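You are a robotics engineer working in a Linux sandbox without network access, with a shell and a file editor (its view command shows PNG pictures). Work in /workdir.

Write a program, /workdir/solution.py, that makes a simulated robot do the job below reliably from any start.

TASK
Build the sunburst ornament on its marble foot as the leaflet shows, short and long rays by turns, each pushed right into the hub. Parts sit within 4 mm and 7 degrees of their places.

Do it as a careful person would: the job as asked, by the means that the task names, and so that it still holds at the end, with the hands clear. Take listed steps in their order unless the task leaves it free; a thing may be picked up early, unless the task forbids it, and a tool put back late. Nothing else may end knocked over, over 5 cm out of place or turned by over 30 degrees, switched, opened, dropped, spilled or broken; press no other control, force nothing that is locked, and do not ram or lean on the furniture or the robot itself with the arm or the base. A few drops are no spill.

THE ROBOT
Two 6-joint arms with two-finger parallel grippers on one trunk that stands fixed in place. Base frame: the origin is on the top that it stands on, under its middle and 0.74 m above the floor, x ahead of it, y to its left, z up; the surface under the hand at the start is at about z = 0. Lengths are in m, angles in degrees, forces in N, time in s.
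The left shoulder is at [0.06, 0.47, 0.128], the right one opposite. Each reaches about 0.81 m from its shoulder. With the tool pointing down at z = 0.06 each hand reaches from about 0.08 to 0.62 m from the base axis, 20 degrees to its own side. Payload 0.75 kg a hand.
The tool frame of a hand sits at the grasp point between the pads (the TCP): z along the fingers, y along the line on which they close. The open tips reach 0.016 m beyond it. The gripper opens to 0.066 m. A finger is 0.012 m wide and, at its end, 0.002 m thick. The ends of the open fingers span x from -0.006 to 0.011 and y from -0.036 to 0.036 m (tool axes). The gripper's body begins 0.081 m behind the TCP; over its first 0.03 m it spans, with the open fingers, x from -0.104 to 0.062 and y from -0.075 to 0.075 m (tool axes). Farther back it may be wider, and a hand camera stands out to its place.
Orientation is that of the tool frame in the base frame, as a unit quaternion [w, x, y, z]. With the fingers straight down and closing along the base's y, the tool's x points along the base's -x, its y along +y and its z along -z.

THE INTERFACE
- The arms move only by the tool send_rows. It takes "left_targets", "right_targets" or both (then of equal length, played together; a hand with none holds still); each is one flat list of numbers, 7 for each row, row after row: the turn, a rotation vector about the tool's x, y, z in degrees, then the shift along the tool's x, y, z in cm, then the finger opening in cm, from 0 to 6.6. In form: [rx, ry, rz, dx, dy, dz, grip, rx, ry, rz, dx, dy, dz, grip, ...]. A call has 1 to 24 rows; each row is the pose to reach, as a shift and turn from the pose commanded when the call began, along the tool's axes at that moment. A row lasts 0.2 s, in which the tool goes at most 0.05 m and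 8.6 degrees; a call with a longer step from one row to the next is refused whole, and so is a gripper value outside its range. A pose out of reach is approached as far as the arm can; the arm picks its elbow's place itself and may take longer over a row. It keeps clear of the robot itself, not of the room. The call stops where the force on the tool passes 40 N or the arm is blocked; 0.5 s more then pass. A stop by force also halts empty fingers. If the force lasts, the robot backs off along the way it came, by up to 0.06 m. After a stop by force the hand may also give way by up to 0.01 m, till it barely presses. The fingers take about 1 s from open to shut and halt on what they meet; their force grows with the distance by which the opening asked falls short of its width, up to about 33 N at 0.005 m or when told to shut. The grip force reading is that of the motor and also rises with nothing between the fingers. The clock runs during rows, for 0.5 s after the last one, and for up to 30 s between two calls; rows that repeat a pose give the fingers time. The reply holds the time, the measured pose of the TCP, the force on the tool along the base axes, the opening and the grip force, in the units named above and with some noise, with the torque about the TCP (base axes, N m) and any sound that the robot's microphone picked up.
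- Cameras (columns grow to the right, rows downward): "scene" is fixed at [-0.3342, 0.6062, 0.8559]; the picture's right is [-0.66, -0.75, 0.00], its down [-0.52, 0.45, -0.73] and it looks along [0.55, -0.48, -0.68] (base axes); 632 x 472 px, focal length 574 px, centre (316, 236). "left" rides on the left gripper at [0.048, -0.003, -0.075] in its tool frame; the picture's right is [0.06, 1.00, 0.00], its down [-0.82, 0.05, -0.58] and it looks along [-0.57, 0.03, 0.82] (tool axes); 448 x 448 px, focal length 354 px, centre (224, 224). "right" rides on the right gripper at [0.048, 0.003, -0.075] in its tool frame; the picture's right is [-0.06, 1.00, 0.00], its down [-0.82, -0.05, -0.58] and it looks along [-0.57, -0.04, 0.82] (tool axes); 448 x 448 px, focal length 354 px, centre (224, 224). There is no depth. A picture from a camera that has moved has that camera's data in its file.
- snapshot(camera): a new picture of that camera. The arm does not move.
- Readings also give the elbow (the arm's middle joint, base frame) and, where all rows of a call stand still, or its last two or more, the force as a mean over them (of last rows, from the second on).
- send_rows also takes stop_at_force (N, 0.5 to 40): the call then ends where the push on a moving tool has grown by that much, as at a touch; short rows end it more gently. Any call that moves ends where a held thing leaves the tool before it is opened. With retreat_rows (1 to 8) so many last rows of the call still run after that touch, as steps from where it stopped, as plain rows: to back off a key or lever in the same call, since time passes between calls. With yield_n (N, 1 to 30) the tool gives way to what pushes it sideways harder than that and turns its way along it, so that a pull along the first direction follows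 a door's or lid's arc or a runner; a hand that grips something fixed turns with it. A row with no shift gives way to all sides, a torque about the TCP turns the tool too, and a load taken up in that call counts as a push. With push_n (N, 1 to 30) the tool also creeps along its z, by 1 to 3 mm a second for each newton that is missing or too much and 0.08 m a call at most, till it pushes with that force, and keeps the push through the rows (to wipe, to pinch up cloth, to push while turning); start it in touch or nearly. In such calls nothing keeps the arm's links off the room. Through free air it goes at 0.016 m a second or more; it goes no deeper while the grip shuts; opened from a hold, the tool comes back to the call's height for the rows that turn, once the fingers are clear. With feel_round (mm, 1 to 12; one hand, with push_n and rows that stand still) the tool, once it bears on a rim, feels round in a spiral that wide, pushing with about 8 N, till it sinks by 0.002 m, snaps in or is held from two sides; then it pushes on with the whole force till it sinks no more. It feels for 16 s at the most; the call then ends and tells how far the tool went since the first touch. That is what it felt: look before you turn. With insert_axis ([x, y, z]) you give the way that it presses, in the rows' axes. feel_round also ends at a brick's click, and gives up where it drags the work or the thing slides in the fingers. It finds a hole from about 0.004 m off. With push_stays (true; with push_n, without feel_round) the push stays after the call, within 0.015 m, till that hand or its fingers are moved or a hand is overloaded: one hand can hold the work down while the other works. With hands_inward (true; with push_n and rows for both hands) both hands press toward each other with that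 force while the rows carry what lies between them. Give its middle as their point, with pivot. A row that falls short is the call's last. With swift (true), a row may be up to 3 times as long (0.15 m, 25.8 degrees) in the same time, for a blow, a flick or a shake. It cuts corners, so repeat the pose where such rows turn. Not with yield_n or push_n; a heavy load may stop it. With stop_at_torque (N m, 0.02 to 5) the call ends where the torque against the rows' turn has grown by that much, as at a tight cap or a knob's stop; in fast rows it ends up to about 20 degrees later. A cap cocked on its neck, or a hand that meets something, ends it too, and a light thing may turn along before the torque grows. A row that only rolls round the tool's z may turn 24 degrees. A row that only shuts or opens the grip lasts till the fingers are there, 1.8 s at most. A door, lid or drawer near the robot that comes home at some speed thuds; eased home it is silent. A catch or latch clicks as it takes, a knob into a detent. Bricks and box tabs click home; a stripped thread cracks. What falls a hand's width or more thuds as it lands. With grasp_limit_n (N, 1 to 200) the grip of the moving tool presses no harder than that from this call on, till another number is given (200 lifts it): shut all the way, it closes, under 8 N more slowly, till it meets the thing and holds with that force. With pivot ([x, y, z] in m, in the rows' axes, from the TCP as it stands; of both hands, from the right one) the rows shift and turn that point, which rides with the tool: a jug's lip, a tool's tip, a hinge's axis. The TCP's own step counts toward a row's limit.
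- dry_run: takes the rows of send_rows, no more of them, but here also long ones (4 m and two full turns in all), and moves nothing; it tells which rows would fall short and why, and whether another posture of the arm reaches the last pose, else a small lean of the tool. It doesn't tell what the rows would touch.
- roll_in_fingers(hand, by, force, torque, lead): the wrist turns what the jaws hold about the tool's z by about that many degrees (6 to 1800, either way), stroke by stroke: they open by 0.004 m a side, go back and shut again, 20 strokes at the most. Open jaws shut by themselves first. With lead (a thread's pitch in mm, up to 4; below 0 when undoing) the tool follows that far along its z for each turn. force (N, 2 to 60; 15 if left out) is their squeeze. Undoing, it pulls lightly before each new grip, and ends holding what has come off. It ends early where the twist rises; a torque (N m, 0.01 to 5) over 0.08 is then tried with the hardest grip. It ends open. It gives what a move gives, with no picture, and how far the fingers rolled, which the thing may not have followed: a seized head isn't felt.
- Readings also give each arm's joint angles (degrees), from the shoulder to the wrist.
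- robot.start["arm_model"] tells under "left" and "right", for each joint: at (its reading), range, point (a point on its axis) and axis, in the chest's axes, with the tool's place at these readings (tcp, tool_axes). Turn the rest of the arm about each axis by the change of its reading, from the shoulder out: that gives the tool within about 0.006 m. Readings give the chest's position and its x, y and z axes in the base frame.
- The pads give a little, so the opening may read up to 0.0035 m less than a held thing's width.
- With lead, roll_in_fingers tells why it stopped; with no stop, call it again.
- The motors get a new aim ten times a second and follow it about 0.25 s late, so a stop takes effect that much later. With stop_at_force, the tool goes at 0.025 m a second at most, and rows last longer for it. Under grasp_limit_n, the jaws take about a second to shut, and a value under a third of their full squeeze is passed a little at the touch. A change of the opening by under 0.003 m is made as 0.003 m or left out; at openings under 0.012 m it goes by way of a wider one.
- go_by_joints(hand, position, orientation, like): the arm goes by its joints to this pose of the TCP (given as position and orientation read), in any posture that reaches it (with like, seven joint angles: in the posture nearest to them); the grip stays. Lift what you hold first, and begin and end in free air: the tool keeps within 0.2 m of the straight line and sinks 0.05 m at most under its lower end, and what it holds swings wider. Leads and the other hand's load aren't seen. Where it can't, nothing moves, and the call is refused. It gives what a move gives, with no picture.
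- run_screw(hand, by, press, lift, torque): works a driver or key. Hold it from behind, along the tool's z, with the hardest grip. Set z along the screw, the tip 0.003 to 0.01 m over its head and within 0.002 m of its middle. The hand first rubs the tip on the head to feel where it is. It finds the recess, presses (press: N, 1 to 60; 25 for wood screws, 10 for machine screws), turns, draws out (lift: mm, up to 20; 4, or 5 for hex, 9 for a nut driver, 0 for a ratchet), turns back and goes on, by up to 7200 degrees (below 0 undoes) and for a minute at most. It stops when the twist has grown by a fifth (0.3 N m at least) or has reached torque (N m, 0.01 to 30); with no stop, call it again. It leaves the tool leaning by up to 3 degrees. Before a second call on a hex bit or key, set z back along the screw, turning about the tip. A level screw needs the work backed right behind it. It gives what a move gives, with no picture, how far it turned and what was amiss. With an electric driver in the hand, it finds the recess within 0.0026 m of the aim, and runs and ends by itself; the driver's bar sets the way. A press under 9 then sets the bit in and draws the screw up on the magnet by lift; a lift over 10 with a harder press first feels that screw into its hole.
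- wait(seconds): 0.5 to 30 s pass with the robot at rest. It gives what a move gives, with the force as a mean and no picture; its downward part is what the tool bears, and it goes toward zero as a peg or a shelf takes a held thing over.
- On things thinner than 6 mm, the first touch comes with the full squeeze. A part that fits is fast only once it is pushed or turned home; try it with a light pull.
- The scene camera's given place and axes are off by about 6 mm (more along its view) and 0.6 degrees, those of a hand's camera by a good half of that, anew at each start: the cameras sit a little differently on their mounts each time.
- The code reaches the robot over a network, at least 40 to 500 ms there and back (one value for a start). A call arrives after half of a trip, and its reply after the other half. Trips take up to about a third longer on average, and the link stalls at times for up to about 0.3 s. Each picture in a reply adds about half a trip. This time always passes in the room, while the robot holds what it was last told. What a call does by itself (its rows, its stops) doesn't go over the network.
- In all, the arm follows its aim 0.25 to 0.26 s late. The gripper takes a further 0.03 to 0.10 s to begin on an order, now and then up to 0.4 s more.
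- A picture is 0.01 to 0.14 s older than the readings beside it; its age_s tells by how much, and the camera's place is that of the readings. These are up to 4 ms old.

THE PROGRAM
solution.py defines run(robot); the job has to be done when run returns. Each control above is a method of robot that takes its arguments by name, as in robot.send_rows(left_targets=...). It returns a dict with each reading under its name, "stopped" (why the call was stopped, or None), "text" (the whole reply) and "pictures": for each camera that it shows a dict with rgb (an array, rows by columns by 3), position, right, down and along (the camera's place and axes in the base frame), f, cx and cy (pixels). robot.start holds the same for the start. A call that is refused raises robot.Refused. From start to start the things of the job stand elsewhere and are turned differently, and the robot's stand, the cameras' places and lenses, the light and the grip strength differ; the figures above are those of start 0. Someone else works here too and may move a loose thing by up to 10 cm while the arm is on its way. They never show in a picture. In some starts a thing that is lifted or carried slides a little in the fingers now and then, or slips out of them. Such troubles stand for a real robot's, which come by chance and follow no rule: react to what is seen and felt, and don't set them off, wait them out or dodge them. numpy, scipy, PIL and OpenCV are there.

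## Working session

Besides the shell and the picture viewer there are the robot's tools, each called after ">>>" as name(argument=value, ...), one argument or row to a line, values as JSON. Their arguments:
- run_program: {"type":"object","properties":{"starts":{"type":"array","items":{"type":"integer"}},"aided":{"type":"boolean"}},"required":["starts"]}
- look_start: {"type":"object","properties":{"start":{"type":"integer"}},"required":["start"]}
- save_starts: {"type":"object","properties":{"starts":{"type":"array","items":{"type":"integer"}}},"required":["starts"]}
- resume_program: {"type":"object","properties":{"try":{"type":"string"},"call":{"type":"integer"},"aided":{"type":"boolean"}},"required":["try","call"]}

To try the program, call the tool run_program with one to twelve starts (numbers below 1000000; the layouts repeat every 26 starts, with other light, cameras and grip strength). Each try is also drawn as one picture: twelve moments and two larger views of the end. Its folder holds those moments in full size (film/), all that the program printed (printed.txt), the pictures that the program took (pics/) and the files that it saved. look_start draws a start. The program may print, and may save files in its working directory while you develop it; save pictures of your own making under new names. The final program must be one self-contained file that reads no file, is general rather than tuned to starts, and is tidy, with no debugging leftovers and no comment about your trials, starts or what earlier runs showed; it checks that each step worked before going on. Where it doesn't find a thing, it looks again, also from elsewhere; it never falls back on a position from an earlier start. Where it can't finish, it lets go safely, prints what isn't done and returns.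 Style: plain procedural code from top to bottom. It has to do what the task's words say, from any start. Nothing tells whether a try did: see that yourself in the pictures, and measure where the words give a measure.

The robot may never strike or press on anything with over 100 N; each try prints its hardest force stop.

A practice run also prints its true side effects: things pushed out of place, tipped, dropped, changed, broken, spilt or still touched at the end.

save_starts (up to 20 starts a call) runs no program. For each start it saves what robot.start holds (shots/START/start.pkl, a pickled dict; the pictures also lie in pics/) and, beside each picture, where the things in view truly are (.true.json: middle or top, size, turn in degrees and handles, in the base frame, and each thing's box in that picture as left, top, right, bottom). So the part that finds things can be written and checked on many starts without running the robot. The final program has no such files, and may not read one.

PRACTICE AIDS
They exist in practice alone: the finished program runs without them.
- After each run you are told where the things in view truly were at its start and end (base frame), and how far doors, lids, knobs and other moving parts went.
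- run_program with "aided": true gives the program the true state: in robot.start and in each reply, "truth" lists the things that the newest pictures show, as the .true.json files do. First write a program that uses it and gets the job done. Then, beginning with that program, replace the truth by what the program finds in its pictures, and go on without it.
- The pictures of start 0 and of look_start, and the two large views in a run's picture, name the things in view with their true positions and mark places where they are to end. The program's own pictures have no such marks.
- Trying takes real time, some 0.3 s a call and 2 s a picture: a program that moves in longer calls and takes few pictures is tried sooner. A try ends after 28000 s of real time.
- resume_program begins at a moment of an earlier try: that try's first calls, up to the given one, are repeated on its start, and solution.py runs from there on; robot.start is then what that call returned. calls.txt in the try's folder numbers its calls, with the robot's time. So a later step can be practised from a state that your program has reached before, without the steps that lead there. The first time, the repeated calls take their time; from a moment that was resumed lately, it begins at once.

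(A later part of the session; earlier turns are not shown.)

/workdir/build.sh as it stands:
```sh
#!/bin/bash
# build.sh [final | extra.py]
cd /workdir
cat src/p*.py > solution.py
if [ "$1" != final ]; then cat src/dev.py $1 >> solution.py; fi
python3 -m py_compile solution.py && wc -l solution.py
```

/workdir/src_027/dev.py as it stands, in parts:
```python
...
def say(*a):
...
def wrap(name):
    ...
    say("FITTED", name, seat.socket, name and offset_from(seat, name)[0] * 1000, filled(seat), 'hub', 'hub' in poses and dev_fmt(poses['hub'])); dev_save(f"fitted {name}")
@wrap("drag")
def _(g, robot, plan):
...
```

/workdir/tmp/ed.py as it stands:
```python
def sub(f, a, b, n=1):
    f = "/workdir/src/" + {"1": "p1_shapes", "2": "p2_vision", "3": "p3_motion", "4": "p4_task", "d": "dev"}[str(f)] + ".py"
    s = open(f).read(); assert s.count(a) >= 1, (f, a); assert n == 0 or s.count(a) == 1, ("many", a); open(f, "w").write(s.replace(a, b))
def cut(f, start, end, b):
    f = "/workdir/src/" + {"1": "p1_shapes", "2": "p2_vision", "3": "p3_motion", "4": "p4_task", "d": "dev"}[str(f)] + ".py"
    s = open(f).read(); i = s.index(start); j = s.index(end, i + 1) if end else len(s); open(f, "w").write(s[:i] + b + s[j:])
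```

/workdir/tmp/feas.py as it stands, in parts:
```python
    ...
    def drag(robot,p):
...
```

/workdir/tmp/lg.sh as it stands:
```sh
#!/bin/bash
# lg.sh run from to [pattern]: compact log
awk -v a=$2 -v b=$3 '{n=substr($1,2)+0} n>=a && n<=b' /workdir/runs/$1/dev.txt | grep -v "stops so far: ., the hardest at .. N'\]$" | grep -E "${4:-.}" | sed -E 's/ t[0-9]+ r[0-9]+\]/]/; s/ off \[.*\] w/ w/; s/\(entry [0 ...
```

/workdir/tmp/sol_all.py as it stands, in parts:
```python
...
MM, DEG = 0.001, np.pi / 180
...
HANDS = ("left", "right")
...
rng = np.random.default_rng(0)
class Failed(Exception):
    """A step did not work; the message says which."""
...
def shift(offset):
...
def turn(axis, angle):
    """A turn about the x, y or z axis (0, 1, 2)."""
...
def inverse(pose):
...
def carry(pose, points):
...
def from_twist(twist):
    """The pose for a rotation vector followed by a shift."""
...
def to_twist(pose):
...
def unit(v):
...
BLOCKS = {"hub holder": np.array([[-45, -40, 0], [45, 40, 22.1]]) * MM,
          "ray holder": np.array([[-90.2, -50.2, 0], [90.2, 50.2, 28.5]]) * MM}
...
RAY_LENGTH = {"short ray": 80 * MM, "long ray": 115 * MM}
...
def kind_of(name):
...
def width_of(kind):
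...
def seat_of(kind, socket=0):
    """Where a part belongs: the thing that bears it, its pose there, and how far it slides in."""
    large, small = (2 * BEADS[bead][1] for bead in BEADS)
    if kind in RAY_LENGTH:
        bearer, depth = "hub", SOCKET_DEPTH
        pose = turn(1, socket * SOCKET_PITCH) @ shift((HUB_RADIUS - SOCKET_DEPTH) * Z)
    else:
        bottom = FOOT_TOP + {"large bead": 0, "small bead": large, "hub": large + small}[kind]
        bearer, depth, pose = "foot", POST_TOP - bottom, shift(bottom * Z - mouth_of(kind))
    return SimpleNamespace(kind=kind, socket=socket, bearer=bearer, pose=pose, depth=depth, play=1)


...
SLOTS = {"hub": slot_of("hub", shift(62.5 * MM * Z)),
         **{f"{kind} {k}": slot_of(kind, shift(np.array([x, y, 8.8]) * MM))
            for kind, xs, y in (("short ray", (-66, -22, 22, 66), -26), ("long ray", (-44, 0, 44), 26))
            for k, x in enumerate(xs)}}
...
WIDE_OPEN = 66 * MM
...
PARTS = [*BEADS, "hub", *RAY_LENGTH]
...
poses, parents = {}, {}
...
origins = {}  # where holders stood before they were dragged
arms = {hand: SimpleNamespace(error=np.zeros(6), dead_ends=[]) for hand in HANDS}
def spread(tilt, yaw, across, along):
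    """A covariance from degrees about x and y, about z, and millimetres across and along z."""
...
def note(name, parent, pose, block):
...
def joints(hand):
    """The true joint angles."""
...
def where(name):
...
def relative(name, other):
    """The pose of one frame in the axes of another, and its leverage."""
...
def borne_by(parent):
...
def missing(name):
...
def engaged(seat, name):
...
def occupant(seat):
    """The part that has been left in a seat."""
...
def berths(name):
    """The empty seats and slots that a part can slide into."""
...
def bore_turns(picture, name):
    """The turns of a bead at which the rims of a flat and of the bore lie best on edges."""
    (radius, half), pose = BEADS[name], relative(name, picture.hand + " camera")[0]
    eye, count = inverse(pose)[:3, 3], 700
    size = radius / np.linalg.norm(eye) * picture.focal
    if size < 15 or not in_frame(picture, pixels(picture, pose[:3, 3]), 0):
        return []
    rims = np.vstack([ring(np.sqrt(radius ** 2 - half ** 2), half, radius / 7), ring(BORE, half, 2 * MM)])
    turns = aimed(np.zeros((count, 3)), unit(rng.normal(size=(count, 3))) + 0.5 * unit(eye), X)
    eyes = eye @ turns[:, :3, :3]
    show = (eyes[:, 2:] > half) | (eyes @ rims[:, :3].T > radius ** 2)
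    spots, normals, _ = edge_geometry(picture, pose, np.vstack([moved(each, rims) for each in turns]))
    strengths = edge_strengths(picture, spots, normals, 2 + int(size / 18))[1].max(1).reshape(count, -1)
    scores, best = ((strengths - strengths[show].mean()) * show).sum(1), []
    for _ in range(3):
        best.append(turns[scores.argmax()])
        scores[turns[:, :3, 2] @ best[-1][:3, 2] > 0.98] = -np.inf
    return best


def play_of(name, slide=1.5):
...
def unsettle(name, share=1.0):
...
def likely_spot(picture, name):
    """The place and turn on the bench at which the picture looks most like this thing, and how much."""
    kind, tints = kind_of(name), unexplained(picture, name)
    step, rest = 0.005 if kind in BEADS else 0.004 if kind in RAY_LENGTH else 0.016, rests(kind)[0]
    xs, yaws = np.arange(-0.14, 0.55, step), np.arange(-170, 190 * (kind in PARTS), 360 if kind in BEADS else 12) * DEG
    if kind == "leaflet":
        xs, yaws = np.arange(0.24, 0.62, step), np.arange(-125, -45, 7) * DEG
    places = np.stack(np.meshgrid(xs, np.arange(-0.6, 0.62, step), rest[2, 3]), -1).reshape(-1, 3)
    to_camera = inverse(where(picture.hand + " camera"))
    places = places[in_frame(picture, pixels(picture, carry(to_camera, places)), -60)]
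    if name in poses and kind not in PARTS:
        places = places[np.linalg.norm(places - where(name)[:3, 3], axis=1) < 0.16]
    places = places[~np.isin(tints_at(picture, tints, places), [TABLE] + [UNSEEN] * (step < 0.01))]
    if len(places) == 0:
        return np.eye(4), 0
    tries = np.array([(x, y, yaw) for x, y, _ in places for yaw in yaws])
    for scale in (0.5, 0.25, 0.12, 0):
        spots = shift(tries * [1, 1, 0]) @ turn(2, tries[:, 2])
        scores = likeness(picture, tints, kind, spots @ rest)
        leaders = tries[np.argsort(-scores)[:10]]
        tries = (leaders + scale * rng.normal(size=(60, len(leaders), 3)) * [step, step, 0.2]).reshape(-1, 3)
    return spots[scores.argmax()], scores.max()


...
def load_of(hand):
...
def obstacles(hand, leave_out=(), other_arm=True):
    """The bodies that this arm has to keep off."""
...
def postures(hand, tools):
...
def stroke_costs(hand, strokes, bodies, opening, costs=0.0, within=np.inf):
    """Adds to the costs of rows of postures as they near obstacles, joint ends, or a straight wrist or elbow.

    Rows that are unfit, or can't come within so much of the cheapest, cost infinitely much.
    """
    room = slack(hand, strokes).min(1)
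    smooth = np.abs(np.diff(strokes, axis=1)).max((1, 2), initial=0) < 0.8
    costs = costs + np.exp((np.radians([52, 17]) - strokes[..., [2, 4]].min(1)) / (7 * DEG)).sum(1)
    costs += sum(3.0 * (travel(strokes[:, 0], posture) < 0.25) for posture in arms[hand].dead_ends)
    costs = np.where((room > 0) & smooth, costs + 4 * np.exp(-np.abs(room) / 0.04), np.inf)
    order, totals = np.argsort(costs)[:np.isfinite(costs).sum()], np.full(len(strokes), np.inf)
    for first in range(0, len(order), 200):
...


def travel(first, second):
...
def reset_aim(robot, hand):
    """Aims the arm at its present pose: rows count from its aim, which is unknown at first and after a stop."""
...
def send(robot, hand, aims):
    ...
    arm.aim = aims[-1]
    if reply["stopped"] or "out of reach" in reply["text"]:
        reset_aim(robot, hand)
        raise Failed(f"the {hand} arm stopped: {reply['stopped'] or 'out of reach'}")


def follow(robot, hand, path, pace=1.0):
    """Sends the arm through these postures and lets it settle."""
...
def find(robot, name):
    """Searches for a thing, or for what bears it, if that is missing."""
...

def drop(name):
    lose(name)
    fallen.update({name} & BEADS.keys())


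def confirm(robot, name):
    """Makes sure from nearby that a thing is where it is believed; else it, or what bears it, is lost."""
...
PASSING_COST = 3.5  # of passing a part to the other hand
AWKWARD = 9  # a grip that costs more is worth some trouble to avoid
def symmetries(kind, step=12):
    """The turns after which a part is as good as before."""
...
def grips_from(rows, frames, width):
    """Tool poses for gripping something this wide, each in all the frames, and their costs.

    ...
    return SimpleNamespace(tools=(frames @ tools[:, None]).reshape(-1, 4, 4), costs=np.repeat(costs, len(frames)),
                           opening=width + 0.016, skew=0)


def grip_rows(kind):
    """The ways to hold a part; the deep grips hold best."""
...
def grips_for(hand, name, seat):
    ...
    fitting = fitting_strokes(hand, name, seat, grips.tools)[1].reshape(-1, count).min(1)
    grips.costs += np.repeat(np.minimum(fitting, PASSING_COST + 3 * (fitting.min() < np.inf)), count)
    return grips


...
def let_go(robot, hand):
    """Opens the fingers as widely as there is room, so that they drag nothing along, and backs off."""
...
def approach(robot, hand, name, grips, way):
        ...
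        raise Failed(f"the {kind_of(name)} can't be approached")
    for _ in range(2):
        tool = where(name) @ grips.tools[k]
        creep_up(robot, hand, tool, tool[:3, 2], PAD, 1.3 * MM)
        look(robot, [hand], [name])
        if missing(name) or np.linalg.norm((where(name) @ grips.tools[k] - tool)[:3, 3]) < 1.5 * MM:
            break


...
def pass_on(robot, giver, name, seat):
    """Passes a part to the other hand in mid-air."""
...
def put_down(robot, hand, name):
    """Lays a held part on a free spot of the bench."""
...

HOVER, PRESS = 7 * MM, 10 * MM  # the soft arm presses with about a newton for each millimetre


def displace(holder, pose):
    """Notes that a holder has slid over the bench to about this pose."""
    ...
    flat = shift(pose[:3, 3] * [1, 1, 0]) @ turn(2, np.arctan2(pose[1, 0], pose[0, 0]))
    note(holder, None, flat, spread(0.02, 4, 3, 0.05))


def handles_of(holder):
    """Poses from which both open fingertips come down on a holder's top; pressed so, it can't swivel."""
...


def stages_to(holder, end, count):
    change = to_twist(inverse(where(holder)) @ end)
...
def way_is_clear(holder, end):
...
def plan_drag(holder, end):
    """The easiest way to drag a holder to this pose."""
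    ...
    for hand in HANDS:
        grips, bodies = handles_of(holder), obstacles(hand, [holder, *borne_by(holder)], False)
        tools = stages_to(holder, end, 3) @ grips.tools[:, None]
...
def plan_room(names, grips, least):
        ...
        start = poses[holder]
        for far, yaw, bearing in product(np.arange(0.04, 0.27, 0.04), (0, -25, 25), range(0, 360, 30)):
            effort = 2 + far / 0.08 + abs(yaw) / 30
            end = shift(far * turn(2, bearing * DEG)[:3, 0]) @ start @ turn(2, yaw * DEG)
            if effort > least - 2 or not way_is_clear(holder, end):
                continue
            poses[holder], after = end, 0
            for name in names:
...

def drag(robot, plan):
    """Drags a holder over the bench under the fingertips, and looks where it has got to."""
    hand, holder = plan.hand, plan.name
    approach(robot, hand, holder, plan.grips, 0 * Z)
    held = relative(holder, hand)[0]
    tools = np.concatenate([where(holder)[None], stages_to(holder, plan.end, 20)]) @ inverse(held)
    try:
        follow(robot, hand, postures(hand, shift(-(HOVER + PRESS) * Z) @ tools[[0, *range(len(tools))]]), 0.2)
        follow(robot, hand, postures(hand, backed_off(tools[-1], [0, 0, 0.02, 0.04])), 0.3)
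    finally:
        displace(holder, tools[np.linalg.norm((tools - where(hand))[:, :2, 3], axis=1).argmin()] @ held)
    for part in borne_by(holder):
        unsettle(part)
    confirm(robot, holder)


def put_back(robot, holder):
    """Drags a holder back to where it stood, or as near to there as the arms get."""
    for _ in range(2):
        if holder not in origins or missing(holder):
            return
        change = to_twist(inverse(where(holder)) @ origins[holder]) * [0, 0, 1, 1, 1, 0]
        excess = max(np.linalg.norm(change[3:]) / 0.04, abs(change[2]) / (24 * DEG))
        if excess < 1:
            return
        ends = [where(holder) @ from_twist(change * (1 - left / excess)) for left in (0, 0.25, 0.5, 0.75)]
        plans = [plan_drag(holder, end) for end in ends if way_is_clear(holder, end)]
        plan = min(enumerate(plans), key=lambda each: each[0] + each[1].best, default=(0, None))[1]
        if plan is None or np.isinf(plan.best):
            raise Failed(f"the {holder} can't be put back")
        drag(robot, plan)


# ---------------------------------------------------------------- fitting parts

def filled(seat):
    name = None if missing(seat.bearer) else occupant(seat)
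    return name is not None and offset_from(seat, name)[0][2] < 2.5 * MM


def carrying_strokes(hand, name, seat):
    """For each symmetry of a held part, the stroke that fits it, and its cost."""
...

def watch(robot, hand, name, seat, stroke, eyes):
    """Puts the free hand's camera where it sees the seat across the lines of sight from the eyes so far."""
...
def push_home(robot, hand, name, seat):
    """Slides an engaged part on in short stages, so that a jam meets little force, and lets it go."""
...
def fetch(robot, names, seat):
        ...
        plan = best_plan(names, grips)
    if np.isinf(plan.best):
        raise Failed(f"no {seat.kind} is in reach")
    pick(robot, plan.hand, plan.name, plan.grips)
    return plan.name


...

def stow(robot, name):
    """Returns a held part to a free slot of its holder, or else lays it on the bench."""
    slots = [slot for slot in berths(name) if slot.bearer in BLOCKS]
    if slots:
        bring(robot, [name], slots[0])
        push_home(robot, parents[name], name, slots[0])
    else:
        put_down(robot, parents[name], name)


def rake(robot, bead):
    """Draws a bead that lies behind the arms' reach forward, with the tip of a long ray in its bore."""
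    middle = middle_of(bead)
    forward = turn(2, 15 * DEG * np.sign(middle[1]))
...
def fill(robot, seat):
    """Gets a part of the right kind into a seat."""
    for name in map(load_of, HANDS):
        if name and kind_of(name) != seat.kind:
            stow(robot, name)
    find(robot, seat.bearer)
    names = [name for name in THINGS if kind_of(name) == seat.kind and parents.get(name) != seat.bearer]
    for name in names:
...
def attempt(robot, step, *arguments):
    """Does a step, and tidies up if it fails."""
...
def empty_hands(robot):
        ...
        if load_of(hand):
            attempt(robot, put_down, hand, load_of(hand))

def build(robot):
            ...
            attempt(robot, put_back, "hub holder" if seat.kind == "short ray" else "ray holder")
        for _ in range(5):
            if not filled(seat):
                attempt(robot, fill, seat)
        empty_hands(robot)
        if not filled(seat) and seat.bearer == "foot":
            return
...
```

```bash
cd /workdir/tmp && cat > e.py <<'EOF'
from ed import *
sub(4, '''
HOVER, PRESS = 7 * MM, 10 * MM  # the soft arm presses with about a newton for each millimetre
''', '')
cut(4, "def handles_of(holder):", "def stages_to", '''def handles_of(holder, change):
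    """The grips in which a holder follows the hand through this twist.

    The hub holder is held by the keyed hub or by its pin. The ray holder trails behind its middle
    ray when that is pulled, and keeps square before both open fingertips when they push a side.
    """
    if holder == "hub holder" and parents["hub"] == holder:
        return grips_from(grip_rows("hub"), poses["hub"] @ symmetries("hub"), width_of("hub"))
    if holder == "hub holder":
        rows = [(0, 33, 12, 0, lean, (lean / 60) ** 2) for lean in range(-60, 61, 10)]
        return grips_from(rows, turn(2, np.arange(4) * np.pi / 2), 8 * MM)
    far, bearing, middle = np.linalg.norm(change[3:]), np.arctan2(-change[3], change[4]), SLOTS["long ray 1"]
    if occupant(middle) and abs(bearing) < 50 * DEG:
        trails = abs(change[2] - bearing * (1 - np.exp(-far / 0.22))) < 12 * DEG
        rows = [(0, z, 3, 0, lean, (z - 36) / 25) for z in (36, 48, 60) for lean in range(-100, 101, 10) if abs(lean) > 40]
        return grips_from(rows, (middle.pose @ symmetries(middle.kind))[:30 * trails], width_of(middle.kind))
    frames = []
    for side in turn(2, np.arange(4) * np.pi / 2):
        if -side[:3, 0] @ unit(turn(2, -change[2] / 2)[:3, :3] @ change[3:]) > 0.87 and abs(change[2]) < far / 0.2:
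            out = np.abs(side[:3, 0]) @ BLOCKS[holder][1] + 8 * MM
            frames += [side @ shift([out, 0, 0.012]) @ turn(2, flip) for flip in (0, np.pi)]
    rows = [(0, 0, 17, 0, lean, ((abs(lean) - 35) / 30) ** 2) for lean in range(-80, 81, 5)]
    return grips_from(rows, np.reshape(frames, (-1, 4, 4)), WIDE_OPEN)


''')
sub(4, "opening=width + 0.016, skew=0)", "opening=min(width + 0.016, WIDE_OPEN), skew=0)")
sub(4, "grips, bodies = handles_of(holder), obstacles(hand, [holder, *borne_by(holder)], False)",
       "grips = handles_of(holder, to_twist(inverse(where(holder)) @ end))\n        if len(grips.costs) == 0:\n            return SimpleNamespace(best=np.inf)\n        bodies = obstacles(hand, [holder, *borne_by(holder)], False)")
sub(4, '''        for far, yaw, bearing in product(np.arange(0.04, 0.27, 0.04), (0, -25, 25), range(0, 360, 30)):
            effort = 2 + far / 0.08 + abs(yaw) / 30
            end = shift(far * turn(2, bearing * DEG)[:3, 0]) @ start @ turn(2, yaw * DEG)
            if effort > least - 2 or not way_is_clear(holder, end):
                continue
''', '''        for far, yaw, bearing in product(np.arange(0.04, 0.3, 0.04), (0, -20, 20), range(0, 360, 20)):
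            effort = 2 + far / 0.08 + abs(yaw) / 30
            change = np.append(yaw * DEG * Z, far * turn(2, bearing * DEG)[:3, 1])
            end = start @ from_twist(change)
            if effort > least - 2 or not way_is_clear(holder, end) or len(handles_of(holder, change).costs) == 0:
                continue
''')
cut(4, "def drag(robot, plan):", "# ---------------------------------------------------------------- fitting parts", '''def drag(robot, plan):
    """Slides a holder over the bench as planned, and looks where it has got to."""
    hand, holder = plan.hand, plan.name
    (approach if plan.grips.opening == WIDE_OPEN else close_on)(robot, hand, holder, plan.grips, 0 * Z)
    held = relative(holder, hand)[0]
    try:
        follow(robot, hand, postures(hand, shift(2 * MM * Z) @ stages_to(holder, plan.end, 20) @ inverse(held)), 0.2)
    finally:
        displace(holder, where(hand) @ held)
    for part in borne_by(holder):
        unsettle(part)
    let_go(robot, hand)
    confirm(robot, holder)


def astray(holder, pose):
    """How far such a pose is from where a holder stood; up to 1 it is as good as back."""
    change = to_twist(inverse(origins[holder]) @ pose)
    return np.maximum(np.linalg.norm(change[..., 3:5], axis=-1) / 0.035, np.abs(change[..., 2]) / (22 * DEG))


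def put_back(robot, holder):
    """Slides a holder back to where it stood, in a second or third go if need be."""
    for _ in range(3):
        if holder not in origins or missing(holder) or astray(holder, where(holder)) < 1:
            return
        scatter = rng.normal(size=(300, 6)) * [0, 0, 0.2, 0.02, 0.02, 0] * np.linspace(0, 2, 300)[:, None]
        ends, best, least = origins[holder] @ from_twist(scatter), None, 2 * AWKWARD
        for end, left in sorted(zip(ends, astray(holder, ends)), key=lambda each: each[1]):
            if 5 * left < least - 1 and left < astray(holder, where(holder)) - 0.2 and way_is_clear(holder, end):
                plan = plan_drag(holder, end)
                if 5 * left + plan.best < least:
                    best, least = plan, 5 * left + plan.best
        if best is None:
            raise Failed(f"the {holder} can't be put back")
        drag(robot, best)


''')
sub(4, "note(holder, None, flat, spread(0.02, 4, 3, 0.05))", "note(holder, None, flat, spread(0.02, 7, 6, 0.05))")
# passing
sub(4, '''    grips.costs += np.repeat(np.minimum(fitting, PASSING_COST + 3 * (fitting.min() < np.inf)), count)
''', '''    leaves_room = np.array(grip_rows(seat.kind))[:, 2] > 3
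    passing = np.where(leaves_room, PASSING_COST + 3 * (fitting.min() < np.inf), np.inf)
    grips.costs += np.repeat(np.minimum(fitting, passing), count)
''')
sub(3, '''    costs += sum(3.0 * (travel(strokes[:, 0], posture) < 0.25) for posture in arms[hand].dead_ends)
''', '''    costs += sum(3.0 * (travel(strokes, posture) < 0.25).any(1) for posture in arms[hand].dead_ends)
''')
sub(3, '''    if reply["stopped"] or "out of reach" in reply["text"]:
        reset_aim(robot, hand)
''', '''    if reply["stopped"] or "out of reach" in reply["text"]:
        arm.dead_ends += [joints(hand)] * (not reply["stopped"])
        reset_aim(robot, hand)
''')
# stow
sub(4, '''    for _ in range(2):
        if carrying_strokes(parents[name], name, seat)[2].min() < AWKWARD:
            break
        pass_on(robot, parents[name], name, seat)
''', '''    for _ in range(2):
        if carrying_cost(name, seat) > AWKWARD:
            attempt(robot, pass_on, parents[name], name, seat)
        if parents[name] not in HANDS:
            raise Failed(f"the {seat.kind} is no longer in hand")
''')
cut(4, "def stow(robot, name):", "def rake", '''def stow(robot, name):
    """Returns a held part to a free slot of its holder, or else lays it on the bench."""
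    slots = [slot for slot in berths(name) if slot.bearer in BLOCKS and carrying_cost(name, slot) < 2 * AWKWARD]
    if slots:
        slot = min(slots, key=lambda each: carrying_cost(name, each))
        attempt(robot, engage, parents[name], name, slot)
        if parents[name] in HANDS and engaged(slot, name):
            push_home(robot, parents[name], name, slot)
    if parents[name] in HANDS:
        put_down(robot, parents[name], name)


''')
sub(4, '''def watch(robot, hand, name, seat, stroke, eyes):''', '''def carrying_cost(name, seat):
    return carrying_strokes(parents[name], name, seat)[2].min()


def watch(robot, hand, name, seat, stroke, eyes):''')
sub(4, "attempt(robot, put_down, hand, load_of(hand))", "attempt(robot, stow, load_of(hand))")
sub(4, '''        for _ in range(5):
            if not filled(seat):
                attempt(robot, fill, seat)
        empty_hands(robot)
''', '''        for _ in range(3):
            for _ in range(2):
                if not filled(seat):
                    attempt(robot, fill, seat)
            empty_hands(robot)
''')
sub(4, '''    for name in map(load_of, HANDS):
        if name and kind_of(name) != seat.kind:
            stow(robot, name)
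    find(robot, seat.bearer)
''', '''    if any(name and kind_of(name) != seat.kind for name in map(load_of, HANDS)):
        empty_hands(robot)
    find(robot, seat.bearer)
''')
sub(4, '''    if np.isinf(plan.best):
        raise Failed(f"no {seat.kind} is in reach")
''', '''    if np.isinf(plan.best):
        for name in names:
            confirm(robot, name)
        raise Failed(f"no {seat.kind} is in reach")
''')
sub(4, '''    drop(name)
    let_go(robot, hand)


# ---------------------------------------------------------------- making room''', '''    drop(name)
    let_go(robot, hand)
    find(robot, name)


# ---------------------------------------------------------------- making room''')
sub(2, '''    if name in poses and kind not in PARTS:
''', '''    if kind in RAY_LENGTH:
        places = places[np.linalg.norm(carry(to_camera, places), axis=1) < 0.45]
    if name in poses and kind not in PARTS:
''')
sub('d', '''@wrap("drag")''', '''@wrap("put_back")
def _(g, robot, h):
    t = time.time(); g(robot, h)
    if h in origins: say("BACK", h, f"astray {astray(h, where(h)):.2f} {time.time() - t:.0f}s")
@wrap("drag")''')
EOF
python3 e.py && cd .. && ./build.sh && cd tmp && (timeout 570 python3 feas.py 19 25 2 20 7 > /tmp/f1.txt 2>&1 & timeout 570 python3 feas.py 22 8 14 0 > /tmp/f2.txt 2>&1; wait; cat /tmp/f1.txt /tmp/f2.txt)
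```

```text
2348 solution.py
19 l5.2 l4.6(10s) r4.7 r5.4 <r [239. -21.] 0 r1.3>l1.9(61s) r1.4 l4.0 <r [-239.   21.] 0 r3.3>r1.7 r7.3 r2.1 106s
25 r5.1 <h [77. 23.] 0 l2.2>l7.0(56s) l4.6 <h [-77. -23.] 0 l3.3>r2.8 <r [200.  10.] 0 r1.3>l1.7(36s) r1.4 l4.0 <r [-200.  -10.] 0 r3.4>r1.5 r7.2 r1.7 114s
2 l4.9 l4.4 <sk24>l5.6 r1.7 l4.2 r5.3 <r [115. -35.] -20 r1.2>l2.6(29s) <r [-115.   35.] 20 r3.3>r1.5 l4.8 r2.5 53s
20 l5.2 l4.4 l4.1 r2.0 <r [153. -47.] 0 r1.2>l2.3(36s) r1.4 l3.0 <r [-153.   47.] 0 r3.3>r1.5 r7.2 r1.7 61s
Traceback (most recent call last):
  File "/workdir/tmp/feas.py", line 26, in <module>
    for s in map(int,sys.argv[1:]): seq(s)
                                    ~~~^^^
  File "/workdir/tmp/feas.py", line 15, in seq
    names=[n for n in THINGS if kind_of(n)==seat.kind and parents[n]!=seat.bearer]
                                                          ~~~~~~~^^^
KeyError: 'large bead'
Traceback (most recent call last):
  File "/workdir/tmp/sol_all.py", line 1271, in allowed
    return "fall short" not in robot.dry_run(**as_rows(hand, steps))["text"]
                               ^^^^^^^^^^^^^
AttributeError: 'NoneType' object has no attribute 'dry_run'

During handling of the above exception, another exception occurred:

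Traceback (most recent call last):
  File "/workdir/tmp/feas.py", line 26, in <module>
    for s in map(int,sys.argv[1:]): seq(s)
                                    ~~~^^^
  File "/workdir/tmp/feas.py", line 20, in seq
    name=fetch(None,names,seat); own=carrying_strokes(parents[name],name,seat)[2].min(); tag[0]+='P' if own>AWKWARD else f'/{own:.0f}' if own>4 else ''
  File "/workdir/tmp/sol_all.py", line 2035, in fetch
    rake(robot, seat.kind)
    ~~~~^^^^^^^^^^^^^^^^^^
  File "/workdir/tmp/sol_all.py", line 2079, in rake
    ray = bring(robot, rays, bore)
  File "/workdir/tmp/sol_all.py", line 2053, in bring
    engage(robot, parents[name], name, seat)
    ~~~~~~^^^^^^^^^^^^^^^^^^^^^^^^^^^^^^^^^^
  File "/workdir/tmp/sol_all.py", line 1989, in engage
    k = go(robot, hand, strokes, costs + np.nan_to_num(0.3 * travel(strokes[:, 0], joints(hand))))
  File "/workdir/tmp/sol_all.py", line 1351, in go
    if path is not None and allowed(robot, hand, np.vstack([path, strokes[k]])):
                            ~~~~~~~^^^^^^^^^^^^^^^^^^^^^^^^^^^^^^^^^^^^^^^^^^^^
  File "/workdir/tmp/sol_all.py", line 1272, in allowed
    except robot.Refused:
           ^^^^^^^^^^^^^
AttributeError: 'NoneType' object has no attribute 'Refused'
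```

>>> run_program(
  starts=[51,45,28,46,34,48],
)

```text
start 51: the program ran to its end; ended at 1028 s after 489 calls; force stops 0; side effects: none; picture: runs/030_start51/film.png
truly, at the start (base frame, m): large bead middle [0.266, -0.088, 0.016], turned -8.0 degrees; small bead middle [-0.031, 0.162, 0.011], turned 53.0 degrees; round hub middle [0.066, 0.237, 0.064], turned -113.0 degrees; short ray middle [0.021, -0.133, 0.049], turned -87.0 degrees; long ray middle [0.073, -0.155, 0.066], turned -87.0 degrees; short ray middle [0.023, -0.177, 0.049], turned -87.0 degrees; long ray middle [0.074, -0.196, 0.066], turned -87.0 degrees; short ray middle [0.025, -0.221, 0.049], turned -87.0 degrees; long ray middle [0.08, -0.241, 0.066], turned -87.0 degrees; short ray middle [0.027, -0.265, 0.049], turned -87.0 degrees; leaflet middle [0.391, 0.247, 0.133], turned -84.0 degrees
truly, at the end (base frame, m): large bead middle [0.14, 0.001, 0.048], turned -95.0 degrees; small bead middle [0.14, 0.001, 0.075], turned 112.0 degrees; round hub middle [0.14, 0.002, 0.126], turned -90.0 degrees; short ray middle [0.14, 0.028, 0.179], turned -167.0 degrees; long ray middle [0.142, 0.004, 0.203], turned -114.0 degrees; short ray middle [0.141, 0.059, 0.141], turned 166.0 degrees; long ray middle [0.139, 0.062, 0.174], turned -148.0 degrees; short ray middle [0.14, -0.056, 0.143], turned 175.0 degrees; long ray middle [0.141, -0.057, 0.176], turned -80.0 degrees; short ray middle [0.141, -0.024, 0.18], turned -107.0 degrees; leaflet middle [0.391, 0.247, 0.133], turned -84.0 degrees; hub holder middle [0.065, 0.236, 0.019], turned -113.0 degrees; ray holder middle [0.056, -0.19, 0.014], turned -88.0 degrees
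The ornament is built.

start 45: the program ran to its end; ended at 992 s after 458 calls; force stops 0; side effects: none; picture: runs/030_start45/film.png
truly, at the start (base frame, m): large bead middle [0.022, 0.291, 0.016], turned 86.0 degrees; small bead middle [0.167, 0.308, 0.011], turned -123.0 degrees; round hub middle [0.14, 0.153, 0.064], turned -50.0 degrees; short ray middle [-0.016, -0.114, 0.049], turned -95.0 degrees; long ray middle [0.032, -0.142, 0.066], turned -95.0 degrees; short ray middle [-0.02, -0.157, 0.049], turned -95.0 degrees; long ray middle [0.028, -0.183, 0.066], turned -95.0 degrees; short ray middle [-0.023, -0.201, 0.049], turned -95.0 degrees; long ray middle [0.029, -0.228, 0.066], turned -95.0 degrees; short ray middle [-0.027, -0.245, 0.049], turned -95.0 degrees; leaflet middle [0.379, 0.211, 0.133], turned -80.0 degrees; marble foot middle [0.14, 0.0, 0.053], turned -90.0 degrees; hub holder middle [0.14, 0.153, 0.019], turned -50.0 degrees
truly, at the end (base frame, m): large bead middle [0.14, 0.0, 0.048], turned -34.0 degrees; small bead middle [0.14, -0.001, 0.075], turned -32.0 degrees; round hub middle [0.14, 0.001, 0.126], turned -90.0 degrees; short ray middle [0.14, -0.024, 0.18], turned -90.0 degrees; long ray middle [0.14, 0.003, 0.203], turned -114.0 degrees; short ray middle [0.141, 0.059, 0.141], turned -168.0 degrees; long ray middle [0.139, 0.061, 0.174], turned -139.0 degrees; short ray middle [0.141, -0.056, 0.144], turned 11.0 degrees; long ray middle [0.141, -0.058, 0.177], turned -157.0 degrees; short ray middle [0.14, 0.028, 0.179], turned -107.0 degrees; leaflet middle [0.379, 0.211, 0.133], turned -80.0 degrees; hub holder middle [0.14, 0.152, 0.019], turned -50.0 degrees
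The ornament is built.

start 28: the program ran to its end; ended at 795 s after 422 calls; force stops 0; side effects: none; picture: runs/030_start28/film.png
truly, at the start (base frame, m): large bead middle [0.294, 0.095, 0.016], turned -23.0 degrees; small bead middle [0.176, 0.337, 0.011], turned -27.0 degrees; round hub middle [0.075, 0.283, 0.064], turned -75.0 degrees; short ray middle [0.057, -0.098, 0.049], turned -87.0 degrees; long ray middle [0.109, -0.12, 0.066], turned -87.0 degrees; short ray middle [0.059, -0.142, 0.049], turned -87.0 degrees; long ray middle [0.11, -0.161, 0.066], turned -87.0 degrees; short ray middle [0.061, -0.186, 0.049], turned -87.0 degrees; long ray middle [0.116, -0.206, 0.066], turned -87.0 degrees; short ray middle [0.063, -0.23, 0.049], turned -87.0 degrees; ray holder middle [0.086, -0.163, 0.014], turned -87.0 degrees; marble foot middle [0.14, 0.1, 0.053], turned -90.0 degrees; hub holder middle [0.075, 0.283, 0.019], turned -75.0 degrees; leaflet middle [0.36, 0.493, 0.133], turned -79.0 degrees
truly, at the end (base frame, m): large bead middle [0.139, 0.099, 0.048], turned -35.0 degrees; small bead middle [0.14, 0.1, 0.075], turned 34.0 degrees; round hub middle [0.14, 0.1, 0.126], turned 90.0 degrees; short ray middle [0.142, 0.127, 0.179], turned -62.0 degrees; long ray middle [0.142, 0.16, 0.175], turned -97.0 degrees; short ray middle [0.141, 0.158, 0.142], turned 172.0 degrees; long ray middle [0.141, 0.103, 0.203], turned -100.0 degrees; short ray middle [0.14, 0.043, 0.143], turned -4.0 degrees; long ray middle [0.141, 0.041, 0.176], turned -68.0 degrees; short ray middle [0.14, 0.075, 0.18], turned -60.0 degrees; leaflet middle [0.36, 0.493, 0.133], turned -79.0 degrees; hub holder middle [0.074, 0.283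, 0.019], turned -65.0 degrees; ray holder middle [0.096, -0.19, 0.014], turned -89.0 degrees
The ornament is built.

start 46: the program ran to its end; ended at 870 s after 416 calls; force stops 0; side effects: none; picture: runs/030_start46/film.png
truly, at the start (base frame, m): large bead middle [0.196, 0.128, 0.016], turned 177.0 degrees; small bead middle [0.259, 0.072, 0.011], turned 31.0 degrees; round hub middle [0.186, 0.23, 0.064], turned -94.0 degrees; short ray middle [0.088, -0.118, 0.049], turned -107.0 degrees; long ray middle [0.129, -0.156, 0.066], turned -107.0 degrees; short ray middle [0.075, -0.16, 0.049], turned -107.0 degrees; long ray middle [0.116, -0.196, 0.066], turned -107.0 degrees; short ray middle [0.062, -0.202, 0.049], turned -107.0 degrees; long ray middle [0.107, -0.24, 0.066], turned -107.0 degrees; short ray middle [0.049, -0.244, 0.049], turned -107.0 degrees; marble foot middle [0.14, 0.0, 0.053], turned -90.0 degrees; leaflet middle [0.452, 0.235, 0.133], turned -74.0 degrees; hub holder middle [0.186, 0.23, 0.019], turned -94.0 degrees; ray holder middle [0.093, -0.189, 0.014], turned -107.0 degrees
truly, at the end (base frame, m): large bead middle [0.14, 0.0, 0.048], turned -125.0 degrees; small bead middle [0.14, -0.001, 0.075], turned 10.0 degrees; round hub middle [0.14, 0.001, 0.126], turned -90.0 degrees; short ray middle [0.14, 0.027, 0.179], turned -158.0 degrees; long ray middle [0.139, 0.061, 0.174], turned -154.0 degrees; short ray middle [0.14, 0.059, 0.141], turned -177.0 degrees; long ray middle [0.141, -0.058, 0.176], turned -67.0 degrees; short ray middle [0.14, -0.057, 0.143], turned -15.0 degrees; long ray middle [0.14, 0.003, 0.203], turned -163.0 degrees; short ray middle [0.141, -0.024, 0.18],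 turned -107.0 degrees; leaflet middle [0.452, 0.235, 0.133], turned -74.0 degrees; hub holder middle [0.184, 0.23, 0.019], turned -94.0 degrees; ray holder middle [0.108, -0.178, 0.014], turned -108.0 degrees
The ornament is built.

start 34: the program ran to its end; ended at 1150 s after 477 calls; force stops 0; side effects: none; picture: runs/030_start34/film.png
truly, at the start (base frame, m): large bead middle [0.011, 0.296, 0.016], turned -28.0 degrees; small bead middle [0.029, 0.169, 0.011], turned 43.0 degrees; round hub middle [0.185, 0.269, 0.064], turned -75.0 degrees; short ray middle [0.042, -0.136, 0.049], turned -125.0 degrees; long ray middle [0.07, -0.185, 0.066], turned -125.0 degrees; short ray middle [0.017, -0.173, 0.049], turned -125.0 degrees; long ray middle [0.045, -0.219, 0.066], turned -125.0 degrees; short ray middle [-0.008, -0.209, 0.049], turned -125.0 degrees; long ray middle [0.023, -0.258, 0.066], turned -125.0 degrees; short ray middle [-0.033, -0.245, 0.049], turned -125.0 degrees; leaflet middle [0.411, 0.2, 0.133], turned -89.0 degrees; marble foot middle [0.14, 0.0, 0.053], turned -90.0 degrees; hub holder middle [0.185, 0.269, 0.019], turned -75.0 degrees; ray holder middle [0.025, -0.206, 0.014], turned -125.0 degrees
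truly, at the end (base frame, m): large bead middle [0.139, 0.002, 0.048], turned 81.0 degrees; small bead middle [0.138, 0.001, 0.075], turned 51.0 degrees; round hub middle [0.139, 0.003, 0.126], turned 90.0 degrees; short ray middle [0.139, -0.022, 0.18], turned -155.0 degrees; long ray middle [0.138, 0.063, 0.174], turned 149.0 degrees; short ray middle [0.139, 0.03, 0.179], turned 171.0 degrees; long ray middle [0.139, -0.056, 0.176], turned -113.0 degrees; short ray middle [0.139, 0.061, 0.141], turned 166.0 degrees; long ray middle [0.138, 0.006, 0.203], turned 167.0 degrees; short ray middle [0.14, -0.055, 0.143], turned 6.0 degrees; leaflet middle [0.411, 0.2, 0.133], turned -89.0 degrees; hub holder middle [0.185, 0.269, 0.019], turned -75.0 degrees
the ray holder is not where it was
the ray holder can't be put back
the ray holder can't be put back
the ray holder can't be put back
The ornament is built.

start 48: the program ran to its end; ended at 1232 s after 373 calls; force stops 0; side effects: none; picture: runs/030_start48/film.png
truly, at the start (base frame, m): large bead middle [-0.004, 0.27, 0.016], turned 171.0 degrees; small bead middle [-0.034, 0.083, 0.011], turned 124.0 degrees; round hub middle [0.184, 0.187, 0.064], turned -64.0 degrees; short ray middle [0.029, -0.163, 0.049], turned -110.0 degrees; long ray middle [0.068, -0.202, 0.066], turned -110.0 degrees; short ray middle [0.014, -0.204, 0.049], turned -110.0 degrees; long ray middle [0.053, -0.241, 0.066], turned -110.0 degrees; short ray middle [-0.001, -0.245, 0.049], turned -110.0 degrees; long ray middle [0.042, -0.285, 0.066], turned -110.0 degrees; short ray middle [-0.016, -0.287, 0.049], turned -110.0 degrees; marble foot middle [0.14, 0.0, 0.053], turned -90.0 degrees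; leaflet middle [0.433, 0.208, 0.133], turned -86.0 degrees; hub holder middle [0.184, 0.187, 0.019], turned -64.0 degrees; ray holder middle [0.031, -0.233, 0.014], turned -110.0 degrees
truly, at the end (base frame, m): large bead middle [0.141, 0.0, 0.049], turned -81.0 degrees; small bead middle [-0.034, 0.083, 0.011], turned 124.0 degrees; round hub middle [0.184, 0.187, 0.064], turned -64.0 degrees; short ray middle [0.029, -0.163, 0.049], turned -110.0 degrees; long ray middle [0.068, -0.202, 0.066], turned -110.0 degrees; short ray middle [0.014, -0.204, 0.049], turned -110.0 degrees; long ray middle [0.053, -0.241, 0.066], turned -110.0 degrees; short ray middle [-0.001, -0.245, 0.049], turned -110.0 degrees; long ray middle [0.042, -0.285, 0.066], turned -110.0 degrees; short ray middle [-0.016, -0.287, 0.049], turned -110.0 degrees; leaflet middle [0.433, 0.208, 0.133], turned -86.0 degrees; hub holder middle [0.184, 0.187, 0.019], turned -64.0 degrees; ray holder middle [0.031, -0.233, 0.014], turned -110.0 degrees
the large bead can't be lined up
the large bead can't be lined up
the large bead can't be lined up
the large bead can't be lined up
the large bead can't be lined up
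the long ray is not where it was
the long ray is not where it was
the long ray is not where it was
the long ray is not where it was
the long ray is not where it was
the long ray is not where it was
the long ray is not where it was
the long ray is not where it was
the long ray is not where it was
the long ray is not where it was
the long ray is not where it was
the long ray is not where it was
Not fitted: small bead, hub, short ray in socket 1, short ray in socket -1, short ray in socket 3, short ray in socket -3, long ray in socket 2, long ray in socket -2, long ray in socket 0
```

```bash
cd /workdir; for s in 51 45 28 46 34; do echo "== $s"; W=150 tmp/lg.sh 030_start$s 0 9999 "TROUBLE|DRAG|dragged \[|BACK|PUTDOWN|PASS|RAKE|STOW|AGAIN|SEARCH|REPLY"; done; echo == 48; W=130 tmp/lg.sh 030_start48 0 230 "TROUBLE|DRAG|dragged \[|BACK|PUTDOWN|PASS|RAKE|STOW|AGAIN|SEARCH|REPLY|PICK|FITTED|CONFIRM|ROOM" | head -30
```

```text
== 51
[37] PASS large bead right
[103] DRAG hub holder left [76.32 23.99 -0.06] turn 0 cost 1.9
[117] dragged [74.06 23.67 0.02] turn -0.1
[194] DRAG hub holder left [-75.05 -24.55 -0.03] turn 0 cost 3.3
[208] dragged [-75.16 -25.27 -0.01] turn 0.1
[208] BACK hub holder astray 0.02 35s
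[246] BACK hub holder astray 0.01 0s
[246] DRAG ray holder right [239.63 13.35 -0.13] turn 0 cost 2.3
[262] dragged [226.59 20.34 0.06] turn -5.2
[296] BACK hub holder astray 0.02 0s
[324] BACK hub holder astray 0.03 0s
[361] DRAG ray holder right [-229.12 -19.09 -0.02] turn 5 cost 3.6
[381] dragged [-221.01 -10.56 -0. ] turn 4.2
[381] BACK ray holder astray 0.34 72s
[413] BACK ray holder astray 0.31 0s
[448] BACK ray holder astray 0.33 0s
[488] BACK hub holder astray 0.04 0s
[488] BACK ray holder astray 0.31 0s
== 45
[41] PASS large bead left
[146] DRAG ray holder right [180.9 -85.29 -0.05] turn 0 cost 1.3
[164] dragged [172.65 -81.56 0.14] turn 0.6
[254] DRAG ray holder right [77.09 21.39 0. ] turn 0 cost 2.0
[270] dragged [69.07 15.5 0.02] turn 7.0
[279] PASS short ray 1 right
[322] DRAG ray holder right [-240.15 66.34 -0.17] turn -8 cost 3.4
[341] dragged [-233.3 52.1 -0.01] turn -8.2
[341] BACK ray holder astray 0.45 65s
[380] BACK ray holder astray 0.45 0s
[418] BACK ray holder astray 0.45 0s
[457] BACK ray holder astray 0.47 0s
== 28
[131] BACK hub holder astray 0.47 0s
[165] BACK hub holder astray 0.47 0s
[198] BACK hub holder astray 0.47 0s
[231] BACK hub holder astray 0.46 0s
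[231] DRAG ray holder right [114.39 -36.25 0.05] turn -20 cost 1.3
[247] dragged [ 97.41 -34.5 -0.15] turn -10.1
[256] PASS short ray 1 right
[293] DRAG ray holder right [-97.23 36.35 0.15] turn 10 cost 3.3
[311] dragged [-86.19 8.76 -0. ] turn 9.2
[311] BACK ray holder astray 0.85 46s
[341] BACK ray holder astray 0.86 0s
[377] BACK ray holder astray 0.86 0s
[420] BACK hub holder astray 0.46 0s
[420] BACK ray holder astray 0.86 0s
== 46
[41] PASS large bead left
[178] DRAG ray holder right [114.85 -34.79 0.07] turn 0 cost 1.3
[194] dragged [103.9 -26.06 0.12] turn -6.7
[291] DRAG ray holder right [-103.3 24.05 -0.07] turn 7 cost 3.3
[308] dragged [-89.49 34.46 0.03] turn 5.5
[308] BACK ray holder astray 0.49 53s
[339] BACK ray holder astray 0.48 0s
[371] BACK ray holder astray 0.48 0s
[415] BACK ray holder astray 0.48 0s
== 34
[42] PASS large bead left
[188] DRAG ray holder right [239.15 20.13 -0.07] turn 20 cost 1.3
[203] dragged [228.28 26.06 0.09] turn 9.9
[320] DRAG ray holder right [-236.78 -23.28 -0.13] turn 4 cost 3.3
[339] TROUBLE Failed('the ray holder is not where it was') lost {'ray holder'}
[339] SEARCH ray holder
[383] DRAG ray holder right [-115.9 -110.21 0.02] turn 9 cost 3.4
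[397] dragged [-124.82 -27.04 0.11] turn -3.0
[397] TROUBLE Failed("the ray holder can't be put back") lost set()
[430] TROUBLE Failed("the ray holder can't be put back") lost set()
[475] TROUBLE Failed("the ray holder can't be put back") lost set()
== 48
[30] SEARCH large bead
[34] PICK large bead left skew 0
[64] TROUBLE Failed("the large bead can't be lined up") lost set()
[83] CONFIRM foot
[92] TROUBLE Failed("the large bead can't be lined up") lost set()
[92] STOW large bead
[92] PUTDOWN large bead left
[98] SEARCH large bead
[102] PICK large bead right skew 0
[137] TROUBLE Failed("the large bead can't be lined up") lost {'small bead'}
[156] TROUBLE Failed("the large bead can't be lined up") lost set()
[156] STOW large bead
[156] PUTDOWN large bead right
[161] SEARCH large bead
[166] PICK large bead right skew 0
[170] CONFIRM large bead
[208] TROUBLE Failed("the large bead can't be lined up") lost {'small bead'}
[208] PASS large bead right
[215] CONFIRM large bead
```

```bash
cd /workdir; W=210 tmp/lg.sh 030_start48 0 64 | grep -v -E "grip|creep|ray [0-9] on" | head -60; python3 tmp/final.py runs/030_start{51,45,28,46,34} 2>&1 | tail -12
```

```text
[8] go move_to_view left [-66. -17. 95. 11. 110. 63.] cost 1.4 best 1.4 of 38
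[9] pic 9 left foot:0.70/8 <discover foot 0.70> hub:0.56/0 hub:0.12/2 <discover hub holder 0.69> <discover ray holder 0.00> <discover leaflet 0.00> <discover large bead 0.00> <discover small bead 0.51> hub:0.56
[11] go move_to_view left [-61. -7. 85. 1. 92. 94.] cost 1.4 best 1.4 of 55
[12] pic 12 left foot:0.79/3 sr0:0.60/2 sr1:0.51/2 sr2:0.47/1 lr0:0.41/6 lr1:0.29/9 lr2:0.28/10 <discover ray holder 0.55> <discover leaflet 0.00> <discover large bead 0.00> hub:0.59/1 sr0:0.65/2 sr1:0.51/2 sr2
[15] go move_to_view left [ -41. -33. 73. -10. 108. -118.] cost 3.0 best 3.0 of 9
[16] pic 16 left <discover leaflet 0.91> <discover large bead 0.00> hub:0.46/2
[18] go move_to_view left [-32. 9. 90. -47. 115. -73.] cost 1.0 best 1.0 of 97
[19] pic 19 left foot:0.81/4 <discover large bead 0.49> hub:0.59/0
[22] go move_to_view right [ 28. -27. 113. 37. 92. 103.] cost 1.1 best 1.1 of 111
[23] pic 23 right sr0:0.34/2 sr1:0.21/7 sr2:0.22/5 lr0:0.28/6 lr1:0.24/2
[25] go move_to_view right [ 25. -9. 120. 67. 77. 93.] cost 1.1 best 1.1 of 150
[26] pic 26 right foot:0.41/22 <discover large bead 0.00> hub:0.32/0 lr0:0.51/3
[29] go move_to_view right [ 52. -19. 111. 11. 86. -21.] cost 0.9 best 0.9 of 142
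[30] foot on None [157.77 0.4 1.54] rot [ -0.19 -0.35 -88.37]
[30] hub holder on None [196.26 189.64 0.19] rot [ -0.06 -0.03 -62.13]
[30] ray holder on None [ 53.81 -238.42 -0.01] rot [ -0.01 0.01 -108.49]
[30] leaflet on None [446.36 221.29 0.02] rot [ -0.01 0. -83.97]
[30] large bead on None [ 5.62 267.87 15.9 ] rot [ -0. -0. -166.82]
[30] small bead on None [-19.09 78.76 10.73] rot [ -0.04 0.02 -167.01]
[30] hub on hub holder [-0.33 0.03 62.51] rot [ 0.2 -0.48 0.04]
[30] left [ 0.59 0.01 -0.15 3.99 0.44 -3.26] +- [0.39 0.29 0.2 0.08 0.1 0.35] cam [1.92 1.87 1.61] rot [-0.31 0.49 0.09]
[30] right [ 1.3 -0.25 0.59 -1.89 -1.08 -3.26] +- [0.57 0.56 0.54 0.47 0.42 0.78] cam [-1.19 0.09 -0.38] rot [-0.2 -0.36 -0.25]
[30] pic 30 right foot:0.28/7 <discover large bead 0.00> hub:0.09/2 sr0:0.38/9 lr0:0.23/12 foot:0.38/7 <discover large bead 0.00> hub:0.18/18 sr0:0.53/4 lr0:0.21/10
[30] CHECKPOINT survey
[30] SEARCH large bead
[33] go move_to_view left [ -67. 7. 102. -29. 95. -132.] cost 1.0 best 1.0 of 102
[34] PICK large bead left skew 0
[34] pic 34 left <discover large bead 0.53>
[36] dry: left hand would fall short: row 11, 12, 13 (row 11: the arm would meet the robot's body; short by 0.021 m and 0.0 degrees; no clear posture reaches the last pose from here; it does with the tool turne
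[39] go approach left [-57. 7. 141. -42. 76. 154.] cost 5.6 best 5.5 of 90
[40] pic 40 left 
[42] pic 42 left 
[45] pic 45 left 
[45] in hand pad [-0.09 0.21 -0.98] lean -54 roll -0 w 37.4
[45] INSERT large bead left
[47] mouth [-1.99 0.49 91. ] tilt 0.4 +-0.96 F [1.3, -1.2, 4.0] w 37.4
[47] go engage left [-60. 10. 109. -66. 52. 102.] cost 3.8 best 3.8 of 17
[49] go move_to_view right [ 49. 15. 103. 64. 79. -13.] cost 3.8 best 3.8 of 55
[51] pic 50 left lr0:0.42/2
[51] pic 51 right foot:0.30/17 foot:0.31/2 foot:0.42/5 hub:0.11/3
[51] seen [-16.32 2.12 88.54] tilt 0.7 +-3.18
[53] go move_to_view right [ 46. 22. 94. 56. 84. -123.] cost 5.2 best 5.2 of 36
[55] pic 54 left lr0:0.45/3
[55] pic 55 right foot:0.10/1 foot:0.24/10 foot:0.42/5 
[55] seen [-16.8 2. 86.67] tilt 1.1 +-3.17
[58] go move_to_view right [ 71. -11. 127. 47. 24. 49.] cost 6.0 best 6.0 of 40
[60] pic 59 left lr0:0.42/2
[60] pic 60 right foot:0.07/1 foot:0.40/16 foot:0.46/6 hub:0.16/2
[60] seen [-2.5 13.75 85.3 ] tilt 1.3 +-2.02
[62] go move_to_view right [ 75. -7. 126. 55. 17. 53.] cost 8.5 best 8.5 of 8
[64] pic 63 left lr0:0.49/1
[64] pic 64 right foot:0.43/24 foot:0.45/1 foot:0.46/0 hub:0.17/3
[64] seen [-3.12 15.47 84.96] tilt 0.7 +-2.10
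[64] TROUBLE Failed("the large bead can't be lined up") lost set()
[64] CHECKPOINT recovered
[64] INSERT large bead left
start51  hub [-1.3  0.9  0. ] [-1.4 -1.4 -0.2] -3:1.2/3.8/4d -2:2.8/5.1/4d -1:1.6/4.6/4d 0:1.5/5.5/4d 1:1.8/2.4/2d 2:2.8/2.9/3d 3:1.7/2.3/3d
start45  hub [-1.   0.3  0.5] [-0.1 -1.2  0. ] -3:1.9/3.2/5d -2:2.4/4.3/4d -1:1.7/3.7/5d 0:0.7/3.4/2d 1:1.8/0.8/2d 2:2.8/1.7/2d 3:1.6/1.1/2d
start28  hub [-0.2  0.2  0.5] [-0.1 -0.9 -0.2] -3:1.5/2.1/4d -2:2.7/3.9/4d -1:1.7/2.9/4d 0:1.7/3.3/3d 1:1.7/1.0/2d 2:3.0/1.5/3d 3:1.7/0.3/2d
start46  hub [-1.   0.2  0.4] [-0.6 -1.3 -0.3] -3:1.8/3.3/5d -2:2.3/4.5/4d -1:1.2/3.3/4d 0:1.1/3.2/1d 1:2.2/1.2/3d 2:3.3/1.6/3d 3:2.0/0.7/2d
start34  hub [-1.1  0.3  0.5] [-0.1 -1.1 -0.2] -3:1.9/3.4/4d -2:3.1/4.9/5d -1:1.7/3.7/4d 0:1.9/4.3/3d 1:1.6/0.9/2d 2:3.3/0.6/2d 3:2.1/1.0/3d
```

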